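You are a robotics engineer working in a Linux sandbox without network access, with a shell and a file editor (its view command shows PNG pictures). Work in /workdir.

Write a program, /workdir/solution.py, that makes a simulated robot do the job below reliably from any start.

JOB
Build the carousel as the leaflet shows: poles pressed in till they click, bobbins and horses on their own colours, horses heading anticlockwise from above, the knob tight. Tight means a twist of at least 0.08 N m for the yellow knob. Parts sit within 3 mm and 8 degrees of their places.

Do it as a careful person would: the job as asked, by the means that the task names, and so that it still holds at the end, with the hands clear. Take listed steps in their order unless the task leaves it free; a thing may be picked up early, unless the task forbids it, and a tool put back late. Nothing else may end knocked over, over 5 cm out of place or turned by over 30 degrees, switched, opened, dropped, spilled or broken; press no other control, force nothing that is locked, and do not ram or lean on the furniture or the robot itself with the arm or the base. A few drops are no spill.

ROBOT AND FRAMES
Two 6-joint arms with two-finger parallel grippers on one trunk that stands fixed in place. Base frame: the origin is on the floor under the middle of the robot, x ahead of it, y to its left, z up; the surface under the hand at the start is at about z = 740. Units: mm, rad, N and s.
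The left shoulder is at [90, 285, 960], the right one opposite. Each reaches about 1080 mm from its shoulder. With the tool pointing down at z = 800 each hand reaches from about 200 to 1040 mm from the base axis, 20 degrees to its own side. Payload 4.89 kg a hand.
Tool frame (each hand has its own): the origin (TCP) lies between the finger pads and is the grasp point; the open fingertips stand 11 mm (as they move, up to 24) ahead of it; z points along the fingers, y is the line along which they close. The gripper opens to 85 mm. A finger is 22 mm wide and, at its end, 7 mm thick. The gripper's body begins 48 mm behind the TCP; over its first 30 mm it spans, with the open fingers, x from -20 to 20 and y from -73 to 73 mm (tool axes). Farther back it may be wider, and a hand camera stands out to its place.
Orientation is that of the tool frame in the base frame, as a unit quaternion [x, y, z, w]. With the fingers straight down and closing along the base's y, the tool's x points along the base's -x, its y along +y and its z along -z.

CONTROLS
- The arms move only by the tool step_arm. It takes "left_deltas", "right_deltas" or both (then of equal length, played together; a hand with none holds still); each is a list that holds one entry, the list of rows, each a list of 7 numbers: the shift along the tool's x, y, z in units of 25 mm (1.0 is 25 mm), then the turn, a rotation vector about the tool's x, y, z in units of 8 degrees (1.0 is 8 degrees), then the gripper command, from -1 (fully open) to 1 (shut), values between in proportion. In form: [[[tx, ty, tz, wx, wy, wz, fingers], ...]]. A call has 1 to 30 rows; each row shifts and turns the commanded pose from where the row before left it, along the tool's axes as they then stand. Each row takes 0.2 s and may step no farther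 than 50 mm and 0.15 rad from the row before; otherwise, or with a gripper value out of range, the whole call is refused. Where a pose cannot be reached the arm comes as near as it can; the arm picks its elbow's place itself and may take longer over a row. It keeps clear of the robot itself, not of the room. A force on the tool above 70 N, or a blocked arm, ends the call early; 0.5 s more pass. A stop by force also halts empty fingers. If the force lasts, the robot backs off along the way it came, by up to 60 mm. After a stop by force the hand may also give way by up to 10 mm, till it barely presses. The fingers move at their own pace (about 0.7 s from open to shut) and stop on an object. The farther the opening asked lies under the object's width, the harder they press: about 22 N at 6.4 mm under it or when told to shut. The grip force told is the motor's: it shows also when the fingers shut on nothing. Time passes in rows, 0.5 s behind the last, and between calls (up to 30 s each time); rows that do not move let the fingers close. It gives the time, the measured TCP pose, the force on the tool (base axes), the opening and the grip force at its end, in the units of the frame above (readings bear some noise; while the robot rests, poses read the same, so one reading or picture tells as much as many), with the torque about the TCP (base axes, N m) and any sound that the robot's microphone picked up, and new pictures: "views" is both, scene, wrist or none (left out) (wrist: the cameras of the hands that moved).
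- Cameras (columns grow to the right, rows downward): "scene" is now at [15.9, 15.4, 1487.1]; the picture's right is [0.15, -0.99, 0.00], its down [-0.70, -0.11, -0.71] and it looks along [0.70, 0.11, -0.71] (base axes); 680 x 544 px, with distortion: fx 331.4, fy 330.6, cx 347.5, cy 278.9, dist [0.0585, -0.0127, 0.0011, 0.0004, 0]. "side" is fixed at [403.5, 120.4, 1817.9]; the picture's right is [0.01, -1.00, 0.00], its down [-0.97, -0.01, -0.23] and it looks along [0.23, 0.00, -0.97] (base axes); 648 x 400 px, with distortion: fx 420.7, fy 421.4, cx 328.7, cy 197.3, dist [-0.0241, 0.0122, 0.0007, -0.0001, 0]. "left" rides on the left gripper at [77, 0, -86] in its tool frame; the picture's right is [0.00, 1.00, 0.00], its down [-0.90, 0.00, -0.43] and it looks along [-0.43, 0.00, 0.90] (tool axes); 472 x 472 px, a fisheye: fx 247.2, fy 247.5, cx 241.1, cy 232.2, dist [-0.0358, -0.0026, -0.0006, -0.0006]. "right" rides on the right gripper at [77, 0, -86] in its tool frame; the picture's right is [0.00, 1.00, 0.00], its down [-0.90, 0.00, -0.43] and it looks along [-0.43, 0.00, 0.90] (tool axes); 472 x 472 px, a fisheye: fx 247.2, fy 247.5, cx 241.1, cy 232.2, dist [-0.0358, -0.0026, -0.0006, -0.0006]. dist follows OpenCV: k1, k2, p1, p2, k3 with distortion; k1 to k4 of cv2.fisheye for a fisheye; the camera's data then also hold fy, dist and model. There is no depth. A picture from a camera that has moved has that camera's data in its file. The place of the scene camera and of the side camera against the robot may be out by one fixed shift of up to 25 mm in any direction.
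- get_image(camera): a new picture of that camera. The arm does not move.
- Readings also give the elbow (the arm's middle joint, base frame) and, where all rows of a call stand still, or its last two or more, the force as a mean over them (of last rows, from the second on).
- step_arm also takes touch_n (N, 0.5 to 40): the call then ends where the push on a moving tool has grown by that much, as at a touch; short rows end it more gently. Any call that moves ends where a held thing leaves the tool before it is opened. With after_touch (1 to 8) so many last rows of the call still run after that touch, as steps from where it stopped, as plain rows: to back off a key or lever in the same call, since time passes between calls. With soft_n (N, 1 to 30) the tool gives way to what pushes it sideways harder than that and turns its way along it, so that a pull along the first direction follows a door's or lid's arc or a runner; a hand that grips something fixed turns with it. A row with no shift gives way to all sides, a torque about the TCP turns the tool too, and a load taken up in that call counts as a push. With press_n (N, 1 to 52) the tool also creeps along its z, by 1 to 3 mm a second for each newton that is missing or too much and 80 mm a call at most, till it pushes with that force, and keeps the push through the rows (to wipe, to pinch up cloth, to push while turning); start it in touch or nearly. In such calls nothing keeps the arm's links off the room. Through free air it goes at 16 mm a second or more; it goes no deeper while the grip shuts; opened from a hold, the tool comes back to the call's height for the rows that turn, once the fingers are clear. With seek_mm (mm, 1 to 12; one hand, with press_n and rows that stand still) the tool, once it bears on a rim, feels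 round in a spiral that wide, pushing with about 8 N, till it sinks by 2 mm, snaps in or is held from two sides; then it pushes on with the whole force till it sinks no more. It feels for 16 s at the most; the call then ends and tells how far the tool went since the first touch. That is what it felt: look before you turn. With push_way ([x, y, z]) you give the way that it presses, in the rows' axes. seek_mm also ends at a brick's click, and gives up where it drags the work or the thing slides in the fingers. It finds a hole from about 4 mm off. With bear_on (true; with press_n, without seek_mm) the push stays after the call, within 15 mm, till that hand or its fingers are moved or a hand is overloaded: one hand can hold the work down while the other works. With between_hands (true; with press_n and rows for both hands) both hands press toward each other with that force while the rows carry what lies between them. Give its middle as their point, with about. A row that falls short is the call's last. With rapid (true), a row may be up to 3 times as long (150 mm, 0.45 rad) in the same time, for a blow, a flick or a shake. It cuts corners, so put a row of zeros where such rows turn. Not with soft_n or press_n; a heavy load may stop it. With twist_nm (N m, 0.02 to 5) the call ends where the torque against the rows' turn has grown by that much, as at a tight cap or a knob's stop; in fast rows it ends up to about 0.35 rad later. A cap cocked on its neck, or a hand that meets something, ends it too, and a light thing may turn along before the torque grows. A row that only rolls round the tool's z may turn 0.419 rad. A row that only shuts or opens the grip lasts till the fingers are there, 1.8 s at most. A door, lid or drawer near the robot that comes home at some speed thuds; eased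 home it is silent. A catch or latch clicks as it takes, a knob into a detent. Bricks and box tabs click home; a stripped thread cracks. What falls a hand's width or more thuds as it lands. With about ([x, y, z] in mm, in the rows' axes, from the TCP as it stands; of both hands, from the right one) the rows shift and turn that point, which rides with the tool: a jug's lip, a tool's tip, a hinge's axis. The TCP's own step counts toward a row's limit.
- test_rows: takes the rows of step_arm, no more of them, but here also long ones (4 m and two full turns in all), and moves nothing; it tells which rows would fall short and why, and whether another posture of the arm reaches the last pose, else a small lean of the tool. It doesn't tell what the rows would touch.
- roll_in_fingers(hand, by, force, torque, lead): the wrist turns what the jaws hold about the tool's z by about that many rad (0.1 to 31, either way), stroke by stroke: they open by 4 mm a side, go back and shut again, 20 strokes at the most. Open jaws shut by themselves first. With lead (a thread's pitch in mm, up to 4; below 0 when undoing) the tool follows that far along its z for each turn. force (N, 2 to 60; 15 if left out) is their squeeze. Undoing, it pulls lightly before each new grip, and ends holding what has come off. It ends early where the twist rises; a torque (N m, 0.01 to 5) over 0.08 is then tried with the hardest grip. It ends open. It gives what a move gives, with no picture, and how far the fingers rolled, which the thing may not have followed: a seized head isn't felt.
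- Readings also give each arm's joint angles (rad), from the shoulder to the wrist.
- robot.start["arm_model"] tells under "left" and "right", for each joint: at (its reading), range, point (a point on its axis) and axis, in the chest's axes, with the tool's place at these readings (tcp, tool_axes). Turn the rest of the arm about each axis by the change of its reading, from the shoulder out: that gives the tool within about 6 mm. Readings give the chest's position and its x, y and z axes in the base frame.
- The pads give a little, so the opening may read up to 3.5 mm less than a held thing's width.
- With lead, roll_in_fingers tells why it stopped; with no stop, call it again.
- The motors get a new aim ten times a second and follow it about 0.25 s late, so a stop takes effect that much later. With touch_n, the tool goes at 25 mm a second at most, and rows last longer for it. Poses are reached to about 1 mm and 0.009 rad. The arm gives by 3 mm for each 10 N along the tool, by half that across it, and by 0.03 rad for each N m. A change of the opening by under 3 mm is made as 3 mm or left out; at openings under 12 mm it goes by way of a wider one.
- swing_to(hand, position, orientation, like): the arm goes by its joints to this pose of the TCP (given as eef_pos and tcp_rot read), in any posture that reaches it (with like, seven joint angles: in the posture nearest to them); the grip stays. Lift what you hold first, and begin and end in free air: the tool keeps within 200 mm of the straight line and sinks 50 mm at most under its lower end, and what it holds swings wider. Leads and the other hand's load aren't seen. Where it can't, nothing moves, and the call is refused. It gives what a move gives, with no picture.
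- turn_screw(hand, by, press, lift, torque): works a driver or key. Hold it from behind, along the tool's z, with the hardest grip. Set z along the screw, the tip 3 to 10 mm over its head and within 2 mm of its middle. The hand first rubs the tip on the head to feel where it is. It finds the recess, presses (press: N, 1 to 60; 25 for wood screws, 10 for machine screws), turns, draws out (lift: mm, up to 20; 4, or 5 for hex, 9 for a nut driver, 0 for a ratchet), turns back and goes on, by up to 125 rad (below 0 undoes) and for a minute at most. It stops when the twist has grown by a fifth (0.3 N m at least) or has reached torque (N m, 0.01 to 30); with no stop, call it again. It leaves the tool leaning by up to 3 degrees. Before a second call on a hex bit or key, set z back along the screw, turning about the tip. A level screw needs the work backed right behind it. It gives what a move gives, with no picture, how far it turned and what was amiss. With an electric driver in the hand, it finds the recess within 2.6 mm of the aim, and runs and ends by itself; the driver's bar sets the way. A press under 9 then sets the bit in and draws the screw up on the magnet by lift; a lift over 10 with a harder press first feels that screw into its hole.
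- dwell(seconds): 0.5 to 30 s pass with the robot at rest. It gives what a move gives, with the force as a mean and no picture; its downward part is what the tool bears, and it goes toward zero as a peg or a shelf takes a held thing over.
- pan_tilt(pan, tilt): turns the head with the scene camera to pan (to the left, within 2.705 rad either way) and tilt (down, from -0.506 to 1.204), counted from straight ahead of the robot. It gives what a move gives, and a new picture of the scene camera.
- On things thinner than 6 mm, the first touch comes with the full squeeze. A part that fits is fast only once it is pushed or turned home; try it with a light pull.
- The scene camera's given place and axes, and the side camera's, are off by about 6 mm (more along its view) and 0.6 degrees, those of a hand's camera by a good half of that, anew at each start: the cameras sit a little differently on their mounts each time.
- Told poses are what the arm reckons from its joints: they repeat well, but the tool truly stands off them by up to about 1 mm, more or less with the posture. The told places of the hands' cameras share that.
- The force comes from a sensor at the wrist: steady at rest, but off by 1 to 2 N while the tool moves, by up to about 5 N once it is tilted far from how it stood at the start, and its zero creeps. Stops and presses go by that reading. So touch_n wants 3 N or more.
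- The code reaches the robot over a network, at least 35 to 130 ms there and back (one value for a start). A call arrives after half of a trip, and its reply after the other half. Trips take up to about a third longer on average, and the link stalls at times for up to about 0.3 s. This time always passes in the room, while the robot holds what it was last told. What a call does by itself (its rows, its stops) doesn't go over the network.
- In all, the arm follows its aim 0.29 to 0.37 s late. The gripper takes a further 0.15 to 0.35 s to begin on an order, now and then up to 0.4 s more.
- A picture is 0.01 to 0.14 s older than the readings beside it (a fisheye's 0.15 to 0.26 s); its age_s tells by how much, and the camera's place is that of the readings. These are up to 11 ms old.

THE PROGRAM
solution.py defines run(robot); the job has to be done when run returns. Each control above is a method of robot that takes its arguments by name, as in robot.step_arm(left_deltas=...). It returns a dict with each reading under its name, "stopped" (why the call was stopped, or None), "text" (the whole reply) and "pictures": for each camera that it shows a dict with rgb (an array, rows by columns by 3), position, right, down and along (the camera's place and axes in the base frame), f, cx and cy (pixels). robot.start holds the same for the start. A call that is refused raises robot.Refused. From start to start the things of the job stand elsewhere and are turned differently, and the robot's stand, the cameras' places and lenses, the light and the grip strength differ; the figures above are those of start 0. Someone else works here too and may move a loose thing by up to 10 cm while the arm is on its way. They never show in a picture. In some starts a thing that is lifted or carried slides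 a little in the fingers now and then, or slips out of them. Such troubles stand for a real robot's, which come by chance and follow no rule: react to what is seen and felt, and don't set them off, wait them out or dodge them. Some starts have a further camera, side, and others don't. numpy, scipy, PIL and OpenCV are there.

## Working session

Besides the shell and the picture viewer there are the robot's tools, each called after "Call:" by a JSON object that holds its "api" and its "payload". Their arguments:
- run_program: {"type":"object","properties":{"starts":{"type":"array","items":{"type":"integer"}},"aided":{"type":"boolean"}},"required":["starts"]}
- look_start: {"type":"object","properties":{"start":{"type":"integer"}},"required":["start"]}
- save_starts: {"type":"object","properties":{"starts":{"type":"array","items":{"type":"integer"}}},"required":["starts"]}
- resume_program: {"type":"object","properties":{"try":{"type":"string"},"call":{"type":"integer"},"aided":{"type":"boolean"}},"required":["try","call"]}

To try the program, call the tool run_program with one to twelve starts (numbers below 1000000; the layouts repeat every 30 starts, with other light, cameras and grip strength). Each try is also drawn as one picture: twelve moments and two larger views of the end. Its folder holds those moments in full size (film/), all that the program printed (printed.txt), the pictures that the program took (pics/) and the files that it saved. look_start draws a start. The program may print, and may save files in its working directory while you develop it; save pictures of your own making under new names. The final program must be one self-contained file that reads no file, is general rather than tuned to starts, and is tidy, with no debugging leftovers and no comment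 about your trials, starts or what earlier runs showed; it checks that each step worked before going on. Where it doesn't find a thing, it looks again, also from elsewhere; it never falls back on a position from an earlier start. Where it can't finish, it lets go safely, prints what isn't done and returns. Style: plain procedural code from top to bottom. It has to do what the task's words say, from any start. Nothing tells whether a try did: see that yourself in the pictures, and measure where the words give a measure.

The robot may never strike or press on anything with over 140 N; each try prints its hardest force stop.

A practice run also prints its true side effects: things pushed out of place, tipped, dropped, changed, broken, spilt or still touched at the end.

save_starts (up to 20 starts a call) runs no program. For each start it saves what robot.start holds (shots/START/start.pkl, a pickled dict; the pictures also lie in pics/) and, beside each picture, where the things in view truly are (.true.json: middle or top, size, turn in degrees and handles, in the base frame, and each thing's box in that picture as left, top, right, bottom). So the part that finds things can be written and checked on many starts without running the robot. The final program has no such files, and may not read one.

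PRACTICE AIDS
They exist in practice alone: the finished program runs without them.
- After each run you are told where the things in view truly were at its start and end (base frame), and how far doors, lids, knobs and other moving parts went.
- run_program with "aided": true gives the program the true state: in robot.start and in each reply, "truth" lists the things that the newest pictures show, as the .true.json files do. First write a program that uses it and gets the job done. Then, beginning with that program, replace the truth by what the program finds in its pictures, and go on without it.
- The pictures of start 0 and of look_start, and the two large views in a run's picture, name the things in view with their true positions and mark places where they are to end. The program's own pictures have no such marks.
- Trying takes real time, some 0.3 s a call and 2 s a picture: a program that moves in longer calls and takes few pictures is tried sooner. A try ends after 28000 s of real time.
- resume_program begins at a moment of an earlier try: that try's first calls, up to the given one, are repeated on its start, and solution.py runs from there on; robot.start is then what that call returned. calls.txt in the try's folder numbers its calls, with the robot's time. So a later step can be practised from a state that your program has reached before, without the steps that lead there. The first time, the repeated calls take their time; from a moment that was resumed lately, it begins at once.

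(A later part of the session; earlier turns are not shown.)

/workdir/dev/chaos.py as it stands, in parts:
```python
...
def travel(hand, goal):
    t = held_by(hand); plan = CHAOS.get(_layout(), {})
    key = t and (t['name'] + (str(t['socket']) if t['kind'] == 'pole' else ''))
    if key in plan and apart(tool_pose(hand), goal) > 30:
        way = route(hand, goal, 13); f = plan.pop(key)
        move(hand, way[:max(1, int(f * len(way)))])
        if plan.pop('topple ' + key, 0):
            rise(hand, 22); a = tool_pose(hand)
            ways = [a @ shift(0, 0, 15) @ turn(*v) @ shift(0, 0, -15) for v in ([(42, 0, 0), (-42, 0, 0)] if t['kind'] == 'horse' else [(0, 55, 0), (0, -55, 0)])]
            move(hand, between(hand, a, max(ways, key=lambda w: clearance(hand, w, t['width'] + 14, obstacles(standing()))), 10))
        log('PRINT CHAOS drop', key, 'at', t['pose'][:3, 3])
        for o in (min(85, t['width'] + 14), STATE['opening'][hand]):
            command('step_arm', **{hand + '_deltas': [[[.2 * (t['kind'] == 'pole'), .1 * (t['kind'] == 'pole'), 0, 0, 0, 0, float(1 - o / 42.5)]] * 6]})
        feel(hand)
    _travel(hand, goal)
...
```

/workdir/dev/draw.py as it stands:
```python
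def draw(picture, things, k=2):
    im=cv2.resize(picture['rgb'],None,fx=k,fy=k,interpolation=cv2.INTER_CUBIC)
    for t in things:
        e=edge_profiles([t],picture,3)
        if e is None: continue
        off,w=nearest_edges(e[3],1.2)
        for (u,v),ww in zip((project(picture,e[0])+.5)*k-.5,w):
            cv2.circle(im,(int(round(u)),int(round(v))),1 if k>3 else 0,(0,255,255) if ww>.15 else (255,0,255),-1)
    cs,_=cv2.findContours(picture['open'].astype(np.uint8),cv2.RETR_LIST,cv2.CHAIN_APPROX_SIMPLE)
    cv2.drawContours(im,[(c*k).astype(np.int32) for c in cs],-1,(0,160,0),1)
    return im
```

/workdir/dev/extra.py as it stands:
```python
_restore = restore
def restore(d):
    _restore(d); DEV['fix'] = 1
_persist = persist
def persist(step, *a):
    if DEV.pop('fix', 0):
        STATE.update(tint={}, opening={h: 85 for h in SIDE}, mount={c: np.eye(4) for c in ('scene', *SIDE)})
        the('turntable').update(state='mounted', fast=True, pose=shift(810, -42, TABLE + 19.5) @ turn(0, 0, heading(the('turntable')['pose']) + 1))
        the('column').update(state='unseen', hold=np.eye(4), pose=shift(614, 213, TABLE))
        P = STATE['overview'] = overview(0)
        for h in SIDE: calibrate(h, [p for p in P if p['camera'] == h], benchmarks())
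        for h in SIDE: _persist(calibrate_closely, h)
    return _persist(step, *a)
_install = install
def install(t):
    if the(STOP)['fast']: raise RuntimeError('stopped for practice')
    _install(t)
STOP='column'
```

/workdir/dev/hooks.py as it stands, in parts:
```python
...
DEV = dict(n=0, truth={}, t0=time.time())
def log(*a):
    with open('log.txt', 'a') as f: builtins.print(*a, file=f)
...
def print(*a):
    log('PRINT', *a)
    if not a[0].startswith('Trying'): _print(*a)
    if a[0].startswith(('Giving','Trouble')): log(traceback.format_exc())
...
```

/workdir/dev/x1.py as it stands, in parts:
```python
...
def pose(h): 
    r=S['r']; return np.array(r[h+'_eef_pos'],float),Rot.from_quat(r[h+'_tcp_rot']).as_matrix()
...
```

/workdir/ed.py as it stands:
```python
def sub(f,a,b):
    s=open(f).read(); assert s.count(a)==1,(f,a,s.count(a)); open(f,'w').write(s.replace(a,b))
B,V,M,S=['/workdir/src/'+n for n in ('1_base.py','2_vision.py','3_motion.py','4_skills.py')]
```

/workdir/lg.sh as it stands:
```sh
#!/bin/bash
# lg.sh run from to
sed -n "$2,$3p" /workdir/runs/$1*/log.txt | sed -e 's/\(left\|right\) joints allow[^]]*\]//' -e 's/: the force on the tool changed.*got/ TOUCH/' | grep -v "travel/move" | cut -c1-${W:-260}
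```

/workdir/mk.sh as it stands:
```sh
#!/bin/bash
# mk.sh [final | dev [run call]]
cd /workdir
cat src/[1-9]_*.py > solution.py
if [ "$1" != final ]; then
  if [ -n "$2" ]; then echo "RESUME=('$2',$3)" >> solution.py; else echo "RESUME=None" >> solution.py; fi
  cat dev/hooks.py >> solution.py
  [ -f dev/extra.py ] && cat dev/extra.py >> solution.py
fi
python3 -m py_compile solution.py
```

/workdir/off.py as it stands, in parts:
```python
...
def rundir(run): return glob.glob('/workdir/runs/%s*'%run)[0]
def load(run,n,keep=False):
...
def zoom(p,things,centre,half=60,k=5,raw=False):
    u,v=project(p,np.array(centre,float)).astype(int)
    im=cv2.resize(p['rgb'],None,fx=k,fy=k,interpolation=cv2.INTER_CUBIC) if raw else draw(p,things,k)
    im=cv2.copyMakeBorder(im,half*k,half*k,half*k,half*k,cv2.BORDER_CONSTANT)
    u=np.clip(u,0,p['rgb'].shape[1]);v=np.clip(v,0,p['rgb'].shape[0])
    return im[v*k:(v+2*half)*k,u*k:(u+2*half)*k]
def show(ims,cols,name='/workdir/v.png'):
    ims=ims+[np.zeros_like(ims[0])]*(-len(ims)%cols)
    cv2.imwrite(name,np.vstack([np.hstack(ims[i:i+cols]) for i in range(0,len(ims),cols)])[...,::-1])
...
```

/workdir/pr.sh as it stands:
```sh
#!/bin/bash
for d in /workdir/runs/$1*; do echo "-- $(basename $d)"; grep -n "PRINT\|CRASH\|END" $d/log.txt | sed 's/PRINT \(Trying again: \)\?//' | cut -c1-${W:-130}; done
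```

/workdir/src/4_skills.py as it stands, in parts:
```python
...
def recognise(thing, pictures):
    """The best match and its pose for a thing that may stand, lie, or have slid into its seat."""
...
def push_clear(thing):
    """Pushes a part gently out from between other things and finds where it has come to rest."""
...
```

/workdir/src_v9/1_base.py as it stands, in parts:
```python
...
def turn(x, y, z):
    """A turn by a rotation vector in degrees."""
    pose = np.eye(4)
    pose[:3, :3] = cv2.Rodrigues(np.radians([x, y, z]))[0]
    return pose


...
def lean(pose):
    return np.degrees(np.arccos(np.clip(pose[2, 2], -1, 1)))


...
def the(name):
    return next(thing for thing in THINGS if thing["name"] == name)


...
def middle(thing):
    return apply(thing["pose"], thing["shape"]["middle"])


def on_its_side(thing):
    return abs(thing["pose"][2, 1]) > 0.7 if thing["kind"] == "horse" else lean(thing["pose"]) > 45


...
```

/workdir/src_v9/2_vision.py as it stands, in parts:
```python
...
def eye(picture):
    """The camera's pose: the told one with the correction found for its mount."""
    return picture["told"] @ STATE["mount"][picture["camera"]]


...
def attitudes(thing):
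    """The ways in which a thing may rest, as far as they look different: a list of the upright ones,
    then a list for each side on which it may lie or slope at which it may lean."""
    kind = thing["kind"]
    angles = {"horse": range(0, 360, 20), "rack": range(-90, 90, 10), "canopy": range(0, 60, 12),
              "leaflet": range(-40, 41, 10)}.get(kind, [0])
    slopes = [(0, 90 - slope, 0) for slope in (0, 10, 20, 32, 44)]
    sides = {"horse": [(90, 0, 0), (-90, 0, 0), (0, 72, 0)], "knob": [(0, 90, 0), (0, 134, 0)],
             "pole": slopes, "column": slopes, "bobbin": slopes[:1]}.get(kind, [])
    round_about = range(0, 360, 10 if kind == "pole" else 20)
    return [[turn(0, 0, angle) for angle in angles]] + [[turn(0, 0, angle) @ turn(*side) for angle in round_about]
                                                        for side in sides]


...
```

```bash
cd /workdir; ./pr.sh 035; grep "push_clear\|grip " runs/035*/log.txt | cut -c1-190
```

```text
-- 035_start3025
233:CRASH Traceback (most recent call last):
246:END real 351 cpu 35
   grip column (True,) None dt 0.1
   grip column (False,) None dt 0.1
   grip red horse (False,) None dt 0.1
   grip knob (False,) ('left', 'tilt 0', 'gap', 20, 'merit 15.0', 'roll 1') dt 0.6
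   grip column (False,) None dt 0.1
   grip column (False,) ('left', 'tilt 45', 'gap', 9, 'merit -14.1', 'roll -7') dt 0.1
#117 t474 push_clear/set_fingers l 2  [ 380.9  679.6 1081.4] F [-0.1  0.1  0.5] Mz -0.030 w 0.0 g 18.4 
#119 t481 push_clear/settle l 2  [543.9 204.1 808.3] F [-0.2 -0.2  0.9] Mz -0.020 w 0.0 g 18.7 
#120 t484 push_clear/lower l 14 {'touch_n': 4} [543.7 204.1 767.6] F [ 0.3 -0.3  0.6] Mz -0.020 w 0.0 g 18.8 
#121 t491 shift_aside/push_clear l 30 {'touch_n': 6} [600.3 211.5 767.7] F [-0.3  0.1  0.3] Mz -0.030 w 0.0 g 18.3 
#122 t492 shift_aside/push_clear l 1 {'touch_n': 6} [602.4 211.3 767.6] F [-1.2 -0.2  0.1] Mz -0.030 w 0.0 g 13.0 
   grip column (True,) ('left', 'tilt 45', 'gap', 20, 'merit 16.1', 'roll -7') dt 0.2
```

```bash
cd /workdir; sed -i "s/key = t and (t\['name'\] + (str(t\['socket'\]) if t\['kind'\] == 'pole' else ''))/key = t and t['name']/" dev/chaos.py; cat dev/chaos.py > dev/extra.py; cat >> dev/extra.py <<'E'
CHAOS = {2: {'second pole': .4, 'yellow bobbin': .3, 'topple yellow bobbin': 1, 'red horse': .2, 'topple red horse': 1},
         27: {'fourth pole': .35, 'purple bobbin': .3, 'topple purple bobbin': 1, 'knob': .2, 'topple knob': 1}}
_install0 = install
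def install(t):
    if t['state'] == 'loose' and (on_its_side(t) or t['name'] == 'green horse') and t['name'] not in DEV:
        DEV[t['name']] = 1; log('PRINT PUSH', t['name'], middle(t), 'lean %.0f' % lean(t['pose'])); push_clear(t); log('PRINT PUSHED', middle(t), 'lean %.0f' % lean(t['pose']))
    _install0(t)
E
./mk.sh dev
```

```text
(no output)
```

Call:
{"api": "run_program", "payload": {"starts": [2,57], "aided": true}}

```text
start 2: the program ran to its end; ended at 2302 s after 1008 calls; force stops 0; side effects: none; picture: runs/036_start2/film.png
truly, at the start (base frame, mm): carousel foot middle [688.0, 21.0, 853.0], turned -92.0 degrees; carousel turntable middle [734.0, 224.0, 758.0], turned 2.0 degrees; centre column middle [592.0, 179.0, 792.0], turned 31.0 degrees; red bobbin middle [846.0, -38.0, 750.0], turned 129.0 degrees; red horse middle [573.0, 327.0, 769.0], turned 148.0 degrees; yellow bobbin middle [503.0, 130.0, 761.0], turned 126.0 degrees; yellow horse middle [523.0, -121.0, 769.0], turned -94.0 degrees; green bobbin middle [467.0, -86.0, 753.0], turned 109.0 degrees; green horse middle [508.0, 206.0, 769.0], turned -57.0 degrees; purple bobbin middle [485.0, -253.0, 758.0], turned -177.0 degrees; purple horse middle [719.0, 439.0, 769.0], turned -160.0 degrees; orange bobbin middle [514.0, -197.0, 755.0], turned -11.0 degrees; orange horse middle [545.0, 76.0, 769.0], turned 175.0 degrees; striped canopy middle [678.0, -199.0, 766.0], turned 179.0 degrees; white pole middle [698.0, -356.0, 805.0], turned -113.0 degrees; white pole middle [733.0, -371.0, 805.0], turned -113.0 degrees
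truly, at the end (base frame, mm): carousel foot middle [688.0, 21.0, 853.0], turned -92.0 degrees; carousel turntable middle [688.0, 21.0, 777.0], turned 64.0 degrees; centre column middle [688.0, 21.0, 848.0], turned 16.0 degrees; red bobbin middle [750.0, -10.0, 795.0], turned 122.0 degrees; red horse middle [751.0, -8.0, 821.0], turned 66.0 degrees; yellow bobbin middle [737.0, 72.0, 806.0], turned 45.0 degrees; yellow horse middle [734.0, 73.0, 843.0], turned 136.0 degrees; green bobbin middle [655.0, 82.0, 798.0], turned 124.0 degrees; green horse middle [654.0, 82.0, 827.0], turned -151.0 degrees; purple bobbin middle [619.0, 8.0, 803.0], turned -151.0 degrees; purple horse middle [619.0, 6.0, 837.0], turned -79.0 degrees; orange bobbin middle [678.0, -49.0, 801.0], turned 15.0 degrees; orange horse middle [681.0, -49.0, 832.0], turned -9.0 degrees; striped canopy middle [688.0, 21.0, 926.0], turned 94.0 degrees; white pole middle [751.0, -10.0, 832.0], turned -86.0 degrees; white pole middle [737.0, 71.0, 832.0], turned 79.0 degrees
The carousel is built.

start 57: the program ran to its end; ended at 2755 s after 1326 calls; force stops 0; side effects: none; picture: runs/036_start57/film.png
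truly, at the start (base frame, mm): carousel foot middle [668.0, 36.0, 853.0], turned 93.0 degrees; carousel turntable middle [676.0, 249.0, 758.0], turned -4.0 degrees; centre column middle [598.0, 393.0, 792.0], turned -150.0 degrees; red bobbin middle [456.0, -259.0, 750.0], turned 108.0 degrees; red horse middle [444.0, 135.0, 769.0], turned 142.0 degrees; yellow bobbin middle [524.0, -175.0, 761.0], turned -54.0 degrees; yellow horse middle [592.0, -170.0, 769.0], turned 89.0 degrees; green bobbin middle [515.0, 52.0, 753.0], turned -169.0 degrees; green horse middle [471.0, 296.0, 769.0], turned -45.0 degrees; purple bobbin middle [524.0, -520.0, 758.0], turned 25.0 degrees; purple horse middle [472.0, -136.0, 769.0], turned -99.0 degrees; orange bobbin middle [598.0, -275.0, 755.0], turned 23.0 degrees; orange horse middle [520.0, 423.0, 769.0], turned 67.0 degrees; striped canopy middle [776.0, -182.0, 766.0], turned -92.0 degrees; white pole middle [564.0, -420.0, 805.0], turned -90.0 degrees; white pole middle [602.0, -420.0, 805.0], turned -90.0 degrees
truly, at the end (base frame, mm): carousel foot middle [668.0, 36.0, 853.0], turned 93.0 degrees; carousel turntable middle [668.0, 36.0, 777.0], turned 3.0 degrees; centre column middle [668.0, 36.0, 848.0], turned -178.0 degrees; red bobbin middle [672.0, -33.0, 795.0], turned 167.0 degrees; red horse middle [674.0, -33.0, 821.0], turned 5.0 degrees; yellow bobbin middle [735.0, 18.0, 806.0], turned -41.0 degrees; yellow horse middle [736.0, 20.0, 843.0], turned 78.0 degrees; green bobbin middle [705.0, 96.0, 798.0], turned 174.0 degrees; green horse middle [703.0, 97.0, 827.0], turned 147.0 degrees; purple bobbin middle [624.0, 90.0, 803.0], turned -25.0 degrees; purple horse middle [621.0, 88.0, 837.0],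 turned -142.0 degrees; orange bobbin middle [603.0, 11.0, 801.0], turned 93.0 degrees; orange horse middle [604.0, 9.0, 832.0], turned -69.0 degrees; striped canopy middle [668.0, 36.0, 926.0], turned -143.0 degrees; white pole middle [706.0, 95.0, 832.0], turned -62.0 degrees; white pole middle [624.0, 91.0, 832.0], turned -10.0 degrees
Giving up: the knob does not stand as it did. Not done: knob.
```

```bash
cd /workdir; ./pr.sh 036; mv dev/extra.py dev/pushtest.py; ./mk.sh final; grep -c "DEV\|truth" solution.py; awk 'length>120' solution.py
```

```text
-- 036_start2
178:CHAOS drop second pole at [ 751.4 -182.7  766.2]
181:the second pole slipped out of the fingers.
260:PUSH second pole [ 826.  -141.2  745.8] lean 90
267:neither hand can take the second pole.
638:CHAOS drop yellow bobbin at [598.1  98.3 823.1]
641:the yellow bobbin slipped out of the fingers.
680:PUSH yellow bobbin [599.6  81.9 751. ] lean 90
693:neither hand can take the yellow bobbin.
756:neither hand can put the yellow bobbin on.
812:neither hand can put the yellow bobbin on.
910:CHAOS drop red horse at [675.2 302.6 796.6]
913:the red horse slipped out of the fingers.
973:PUSH red horse [668.9 271.9 749.8] lean 90
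1039:PUSHED [640.2 284.2 749.8] lean 90
1068:the red horse is not quite where it was.
1097:PUSH green horse [507.6 206.7 768.5] lean 0
1153:PUSHED [525.2 180.2 768.5] lean 0
1421:The carousel is built.
1423:END real 2042 cpu 206
-- 036_start57
252:CHAOS drop fourth pole at [ 655.3 -275.5  748.1]
255:the fourth pole slipped out of the fingers.
519:CHAOS drop purple bobbin at [ 466.4 -310.3  790.5]
522:the purple bobbin slipped out of the fingers.
561:PUSH purple bobbin [ 472.  -275.3  751. ] lean 90
610:PUSHED [ 495.3 -253.6  751. ] lean 90
709:PUSH green horse [470.1 295.1 768.5] lean 0
766:PUSHED [492.6 273.6 768.5] lean 0
831:the green horse slid in the fingers.
1112:CHAOS drop knob at [662.2 320.4 782.2]
1115:the knob slipped out of the fingers.
1164:PUSH knob [710.1 344.2 753.9] lean 134
1219:PUSHED [739.8 327.  754. ] lean 0
1226:the knob does not stand as it did.
1338:the knob does not stand as it did.
1393:the knob does not stand as it did.
1448:the knob does not stand as it did.
1503:the knob does not stand as it did.
1558:the knob does not stand as it did.
1717:the knob did not go on.
1728:the knob does not stand as it did.
1783:the knob does not stand as it did.
1838:the knob does not stand as it did.
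1893:the knob does not stand as it did.
1948:the knob does not stand as it did.
2003:Giving up: the knob does not stand as it did. Not done: knob.
2027:END real 2276 cpu 225
0
```

```bash
cd /workdir; W=175 ./lg.sh 036_start57 1195 1226 | cut -c1-175; W=175 ./lg.sh 036_start2 693 756 | grep -v "fit.*unseen\|search" | cut -c1-175 | tail -22; cat > e1.py <<'E'
exec(open('/workdir/off.py').read())
ims=[]
for run,a,b,name in (('036_start57',1195,1226,'knob'),('036_start2',700,756,'yellow bobbin')):
    L=''.join(open(rundir(run)+'/log.txt').readlines()[a:b])
    N=sorted({int(x) for m in re.findall(r'pics \[([\d, ]+)\]',L) for x in m.split(',')}); print(N)
    for n in (N if name=='knob' else N[:3]+N[-1:])[-4:]:
        p=load(run,n); t=the(name); ims.append(zoom(p,[t],middle(t),45,4,raw=True))
show(ims,4)
E
python3 e1.py
```

```text
   search knob 0.82 [739.3 326.8 740. ] lean 0  dt 0.1
   search knob 0.85 [740.5 337.  754.9] lean 90  dt 0.1
   search knob 0.89 [735.  331.6 763.6] lean 134  dt 0.2
   fit knob unseen 1 pics [879, 882, 885] share 0.50 moved [-0.6 -0.3  2.3] [ 1.9 -4.4 -0.8] at [739.8 326.9 742.4] lean 4.8 
   fit knob unseen 1 pics [879] share 0.16 moved [-0. -0.  0.] [-0. -0. -0.] at [739.8 326.9 742.4] lean 4.8 
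   fit knob unseen 1 pics [882] share 0.50 moved [-0. -0. -0.] [0. 0. 0.] at [739.8 326.9 742.4] lean 4.8 
   fit knob unseen 1 pics [885] share 0.50 moved [ 0. -0. -0.] [-0. -0.  0.] at [739.8 326.9 742.4] lean 4.8 
   fit knob unseen 1 pics [879, 882, 885] share 0.31 moved [ 0.1  0.1 -0. ] [ 0.6  0.5 -1.3] at [740.9 337.1 755. ] lean 90.6 
   fit knob unseen 1 pics [879] share 0.32 moved [-0. -0.  0.] [0. 0. 0.] at [740.9 337.1 755. ] lean 90.6 
   fit knob unseen 1 pics [882] share 0.39 moved [-0.  0. -0.] [-0.  0.  0.] at [740.9 337.1 755. ] lean 90.6 
   fit knob unseen 1 pics [885] share 0.39 moved [ 0. -0. -0.] [ 0.  0. -0.] at [740.9 337.1 755. ] lean 90.6 
   fit knob unseen 1 pics [879, 882, 885] share 0.26 moved [ 0.4  0.1 -0.2] [ 0.1 -1.2 -0.7] at [735.3 331.8 763.3] lean 133.4 
   fit knob unseen 1 pics [879] share 0.44 moved [-0. -0.  0.] [-0. -0.  0.] at [735.3 331.8 763.3] lean 133.4 
   fit knob unseen 1 pics [882] share 0.23 moved [ 0. -0.  0.] [0. 0. 0.] at [735.3 331.8 763.3] lean 133.4 
   fit knob unseen 1 pics [885] share 0.26 moved [ 0.  0. -0.] [ 0.  0. -0.] at [735.3 331.8 763.3] lean 133.4 
   fit knob unseen 1 pics [879, 882, 885] share 0.00 moved [0. 0. 0.] [0. 0. 0.] at [667.9  37.3 952.1] lean 0.0 
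   fit knob unseen 1 pics [879] share 0.00 moved [0. 0. 0.] [0. 0. 0.] at [667.9  37.3 952.1] lean 0.0 
   fit knob unseen 1 pics [882] share 0.00 moved [0. 0. 0.] [0. 0. 0.] at [667.9  37.3 952.1] lean 0.0 
   fit knob unseen 1 pics [885] share 0.00 moved [0. 0. 0.] [0. 0. 0.] at [667.9  37.3 952.1] lean 0.0 
   fit knob loose 1 pics [879, 882, 885] share 0.50 moved [0.5 0.2 0. ] [ 0.   0.  -0.2] at [739.8 327.  740. ] lean 0.0 
   fit knob loose 1 pics [879, 882, 885] share 0.52 moved [-0.2 -1.1  5.2] [ 2.7 -4.  -1.2] at [740.1 326.3 745.3] lean 4.8 
PRINT PUSHED [739.8 327.  754. ] lean 0
===== knob call 885 real 1511
   grip knob (True,) ('left', 'tilt 0', 'gap', 20, 'merit 32.2', 'roll 3') dt 0.5
#886 t1922 pick/set_fingers l 2  [727.8 344.7 848. ] F [ 1.6 -0.3 -0.3] Mz 0.000 w 50.0 g 0.0 
   fit knob loose 1 pics [889] share 0.40 moved [ 0.1 -2.2  0. ] [0.  0.  0.5] at [739.9 324.7 740. ] lean 0.0 
   fit knob loose 1 pics [889] share 0.42 moved [ 0.7 -0.3  0. ] [0.  0.  0.4] at [739.9 324.7 740. ] lean 0.0 
PRINT Trying again: the knob does not stand as it did.
   fit yellow bobbin loose 1 pics [530, 533, 536] share 0.81 moved [-0.   0.1  0. ] [-0.   0.   0.7] at [605.8 101.9 751. ] lean 90.0 TRUE-err [-0.5  0.9  1. ] tilt 90
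   fit yellow bobbin loose 1 pics [530, 533, 536] share 0.84 moved [0.  0.  0.2] [-3.  -6.9  0.7] at [605.9 101.9 750.9] lean 89.3 TRUE-err [-0.5  0.9  1.2] tilt 90
===== yellow bobbin call 536 real 915
   grip yellow bobbin (True,) None dt 0.1
   grip yellow bobbin (False,) None dt 0.1
   grip orange horse (False,) ('right', 'tilt 15', 'gap', 20, 'merit 8.9', 'roll -138') dt 0.2
#538 t1171 pick/set_fingers r 2  [ 378.  -679.4 1079. ] F [ 1.2 -0.4 -0.6] Mz 0.010 w 40.0 g 0.1 
   fit orange horse loose 1 pics [542] share 0.91 moved [ 0.  -0.6  0. ] [-0. -0. -0.] at [547.4  75.9 740. ] lean 0.0 TRUE-err [-0.1  0.1 -1.5] tilt 0 yaw 0.4
   fit orange horse loose 1 pics [542] share 0.91 moved [ 0.  -0.6  0. ] [-0. -0. -0.] at [547.4  75.9 740. ] lean 0.0 TRUE-err [-0.1  0.1 -1.5] tilt 0 yaw 0.4
   fit orange horse loose 1 pics [542, 545] share 0.84 moved [ 0.3 -0.  -0.4] [-0.  -0.  -0.2] at [547.7  75.9 739.7] lean 0.0 TRUE-err [ 0.3  0.1 -1.8] tilt 0 yaw 0.2
#546 t1184 pick/settle r 3  [544.1  75.6 808.2] F [ 1.7 -0.4  0.2] Mz 0.050 w 40.0 g 0.0 
#547 t1186 pick/lower r 7 {'touch_n': 5} [544.4  75.9 783.4] F [ 1.8 -0.2  0.2] Mz 0.030 w 40.0 g 0.2 
#548 t1188 pick/set_fingers r 2  [544.3  75.9 783.3] F [ 1.8 -0.3  0. ] Mz 0.040 w 20.0 g 34.4 
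#550 t1190 rise/move r 4  [544.2  75.9 799.7] F [ 1.9 -0.4 -1.2] Mz 0.020 w 20.0 g 34.8 
   grip orange horse (True,) ('right', 'tilt 28', 'gap', 20, 'merit 11.5', 'roll -139') dt 0.6
   fit orange horse held 1 pics [553] share 0.80 moved [ 0.4 -0.  -0.3] [ 0.  -0.1 -0.1] at [624.1 200.2 759.5] lean 0.4 TRUE-err [ 0.4  0.  -2.1] tilt 0 yaw -0.2
#554 t1197 set_down/settle r 2  [621.1 199.9 799.4] F [ 1.5 -0.4 -0.1] Mz 0.040 w 20.0 g 35.0 
#555 t1202 set_down/lower r 30 {'touch_n': 3.5} [620.7 199.6 783.1] F [ 1.9 -0.5  1.1] Mz 0.040 w 20.0 g 35.2 stopped in row 22 (right hand) TOUCH
#557 t1205 release/set_fingers r 2  [620.7 199.6 783.1] F [ 1.8 -0.5  0.3] Mz 0.040 w 29.2 g 0.1 
#558 t1206 rise/move r 4  [621.3 200.2 828.3] F [ 1.7 -0.3 -0.7] Mz 0.030 w 29.2 g 0.1 
   grip yellow bobbin (True,) None dt 0.1
PRINT Trying again: neither hand can put the yellow bobbin on.
[879, 882, 885, 889]
[520, 523, 526, 530, 533, 536, 542, 545, 553]
```

View /workdir/v.png

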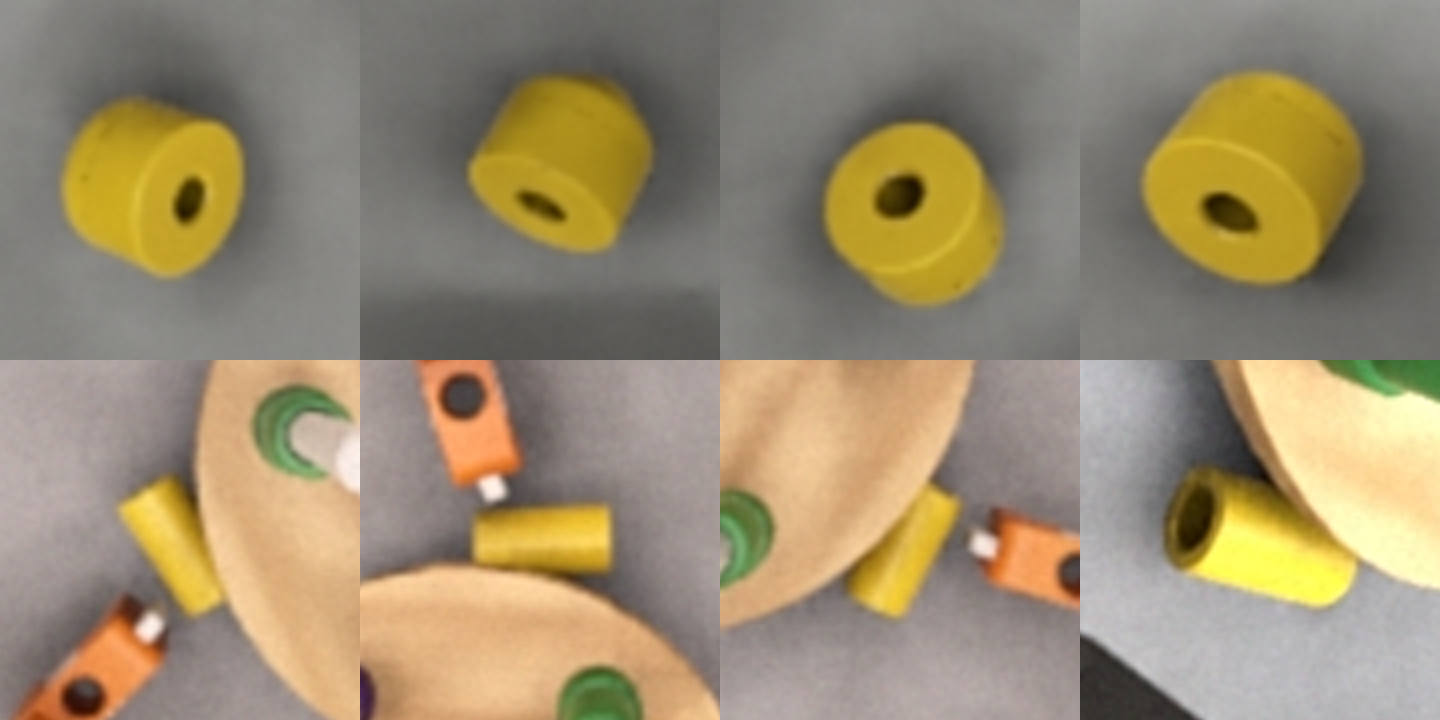

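```bash
cd /workdir; cat > e.py <<'E'
from ed import *
sub(V,'''    then a list for each side on which it may lie or slope at which it may lean."""
''','''    then a list for each side on which it may lie or slope at which it may lean. The knob's outline
    hardly tells which way it points, so each of its headings gets a list of its own."""
''')
sub(V,'''    return [[turn(0, 0, angle) for angle in angles]] + [[turn(0, 0, angle) @ turn(*side) for angle in round_about]
                                                        for side in sides]
''','''    lying = [[turn(0, 0, angle) @ turn(*side) for angle in round_about] for side in sides]
    if kind == "knob":
        lying = [[way] for ways in lying for way in ways]
    return [[turn(0, 0, angle) for angle in angles]] + lying
''')
E
python3 e.py; cat > e1.py <<'E'
exec(open('/workdir/off.py').read())
import subprocess
for d in sorted(glob.glob('runs/0[123]*')):
    if not os.path.exists(d+'/log.txt') or not os.path.exists(d+'/snap'): continue
    run=os.path.basename(d)
    sets=list(dict.fromkeys(re.findall(r'fit knob unseen 1 pics \[(\d+, \d+, \d+)\]',open(d+'/log.txt').read())))
    for s in sets[:18]:
        try: P=[load(run,int(n)) for n in s.split(',')]
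        except Exception as e: continue
        t=time.time(); sc,pose=recognise(the('knob'),P)
        print(run,s,'z %.0f'%eye(P[0])[2,3],'%.2f'%sc,'lean %.0f'%lean(pose),'dir %.0f'%np.degrees(np.arctan2(pose[1,2],pose[0,2])),'dt %.1f'%(time.time()-t))
E
python3 e1.py
```

```text
024_start50 711, 714, 717 z 1055 0.89 lean 0 dir 0 dt 6.2
024_start50 721, 724, 727 z 932 0.90 lean 0 dir 0 dt 6.0
036_start57 844, 847, 850 z 1060 0.89 lean 134 dir 138 dt 6.7
036_start57 854, 857, 860 z 939 0.94 lean 134 dir 147 dt 6.5
036_start57 869, 872, 875 z 1061 0.96 lean 134 dir 146 dt 6.3
036_start57 879, 882, 885 z 933 0.96 lean 134 dir 148 dt 6.4
036_start57 893, 896, 899 z 1060 0.97 lean 134 dir 146 dt 7.0
036_start57 903, 906, 909 z 939 0.93 lean 134 dir 147 dt 6.2
036_start57 919, 922, 925 z 1059 0.96 lean 134 dir 26 dt 6.9
036_start57 929, 932, 935 z 940 0.96 lean 134 dir 22 dt 5.0
036_start57 943, 946, 949 z 1061 0.96 lean 134 dir 19 dt 5.3
036_start57 953, 956, 959 z 940 0.95 lean 134 dir 19 dt 5.6
036_start57 967, 970, 973 z 1059 0.95 lean 134 dir 15 dt 6.9
036_start57 977, 980, 983 z 940 0.94 lean 134 dir 23 dt 6.3
036_start57 991, 994, 997 z 1060 0.95 lean 134 dir 15 dt 5.7
036_start57 1001, 1004, 1007 z 933 0.94 lean 134 dir 23 dt 5.8
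036_start57 1015, 1018, 1021 z 1061 0.95 lean 134 dir 15 dt 5.8
036_start57 1025, 1028, 1031 z 940 0.94 lean 134 dir 21 dt 7.4
036_start57 1039, 1042, 1045 z 1061 0.96 lean 134 dir 13 dt 6.2
036_start57 1049, 1052, 1055 z 939 0.94 lean 134 dir 20 dt 6.0
```

```bash
cd /workdir; cp runs/036_start57/snap/879.pkl runs/036_start57/snap/state879.pkl; ls dev/extra.py 2>/dev/null; ./mk.sh dev 036_start57 879
```

```text
(no output)
```

Call:
{"api": "resume_program", "payload": {"try": "036_start57", "call": 879, "aided": true}}

```text
start 57: the program ran to its end; ended at 2228 s after 82 calls; force stops 0; side effects: none; picture: runs/037_start57/film.png
truly, at the start (base frame, mm): carousel foot middle [668.0, 36.0, 853.0], turned 93.0 degrees; carousel turntable middle [676.0, 249.0, 758.0], turned -4.0 degrees; centre column middle [598.0, 393.0, 792.0], turned -150.0 degrees; red bobbin middle [456.0, -259.0, 750.0], turned 108.0 degrees; red horse middle [444.0, 135.0, 769.0], turned 142.0 degrees; yellow bobbin middle [524.0, -175.0, 761.0], turned -54.0 degrees; yellow horse middle [592.0, -170.0, 769.0], turned 89.0 degrees; green bobbin middle [515.0, 52.0, 753.0], turned -169.0 degrees; green horse middle [471.0, 296.0, 769.0], turned -45.0 degrees; purple bobbin middle [524.0, -520.0, 758.0], turned 25.0 degrees; purple horse middle [472.0, -136.0, 769.0], turned -99.0 degrees; orange bobbin middle [598.0, -275.0, 755.0], turned 23.0 degrees; orange horse middle [520.0, 423.0, 769.0], turned 67.0 degrees; striped canopy middle [776.0, -182.0, 766.0], turned -92.0 degrees; white pole middle [564.0, -420.0, 805.0], turned -90.0 degrees; white pole middle [602.0, -420.0, 805.0], turned -90.0 degrees
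truly, at the end (base frame, mm): carousel foot middle [668.0, 36.0, 853.0], turned 93.0 degrees; carousel turntable middle [668.0, 36.0, 777.0], turned 3.0 degrees; centre column middle [669.0, 36.0, 848.0], turned -178.0 degrees; red bobbin middle [673.0, -33.0, 795.0], turned 167.0 degrees; red horse middle [674.0, -33.0, 821.0], turned 4.0 degrees; yellow bobbin middle [736.0, 18.0, 806.0], turned -41.0 degrees; yellow horse middle [737.0, 20.0, 843.0], turned 78.0 degrees; green bobbin middle [706.0, 96.0, 798.0], turned 174.0 degrees; green horse middle [704.0, 97.0, 827.0], turned 147.0 degrees; purple bobbin middle [624.0, 90.0, 803.0], turned -25.0 degrees; purple horse middle [622.0, 88.0, 837.0], turned -142.0 degrees; orange bobbin middle [604.0, 11.0, 801.0], turned 93.0 degrees; orange horse middle [604.0, 9.0, 832.0], turned -69.0 degrees; striped canopy middle [668.0, 36.0, 926.0], turned -143.0 degrees; white pole middle [706.0, 95.0, 832.0], turned -62.0 degrees; white pole middle [624.0, 90.0, 832.0], turned -10.0 degrees
```

```bash
cd /workdir; ./pr.sh 037; grep "tighten\|grip " runs/037*/log.txt | cut -c1-330 | tail -6; ./mk.sh final; grep -c "DEV\|truth" solution.py; awk 'length>120' solution.py
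```

```text
-- 037_start57
481:END real 1956 cpu 32
   grip knob (True,) None dt 0.6
   grip knob (True,) None dt 0.3
   grip knob (True,) ('left', 'tilt 0', 'gap', 20, 'merit 32.3', 'roll 6') dt 1.3
#956 t2130 mount/tighten l 0 {'hand': 'left', 'by': 31, 'force': 20, 'torque': 0.15, 'lead': 1.25} [667.5  36.  984.8] F [ 1.4 -0.1 -0.6] Mz 0.020 w 44.8 g 0.2 fingers rolled: 15.708 | strokes: 6
#957 t2195 mount/tighten l 0 {'hand': 'left', 'by': 31, 'force': 20, 'torque': 0.15, 'lead': 1.25} [667.1  36.1 981.9] F [ 1.5 -0.5 -0.6] Mz -0.010 w 44.8 g 0.0 fingers rolled: 15.708 | strokes: 6
#958 t2219 mount/tighten l 0 {'hand': 'left', 'by': 31, 'force': 20, 'torque': 0.15, 'lead': 1.25} [668.3  36.1 981.9] F [ 1.3  0.  -0.2] Mz 0.010 w 45.2 g 0.0 fingers rolled: 0.75 | strokes: 2 | stopped: the twist at the wrist rose to the torque asked for
0
```

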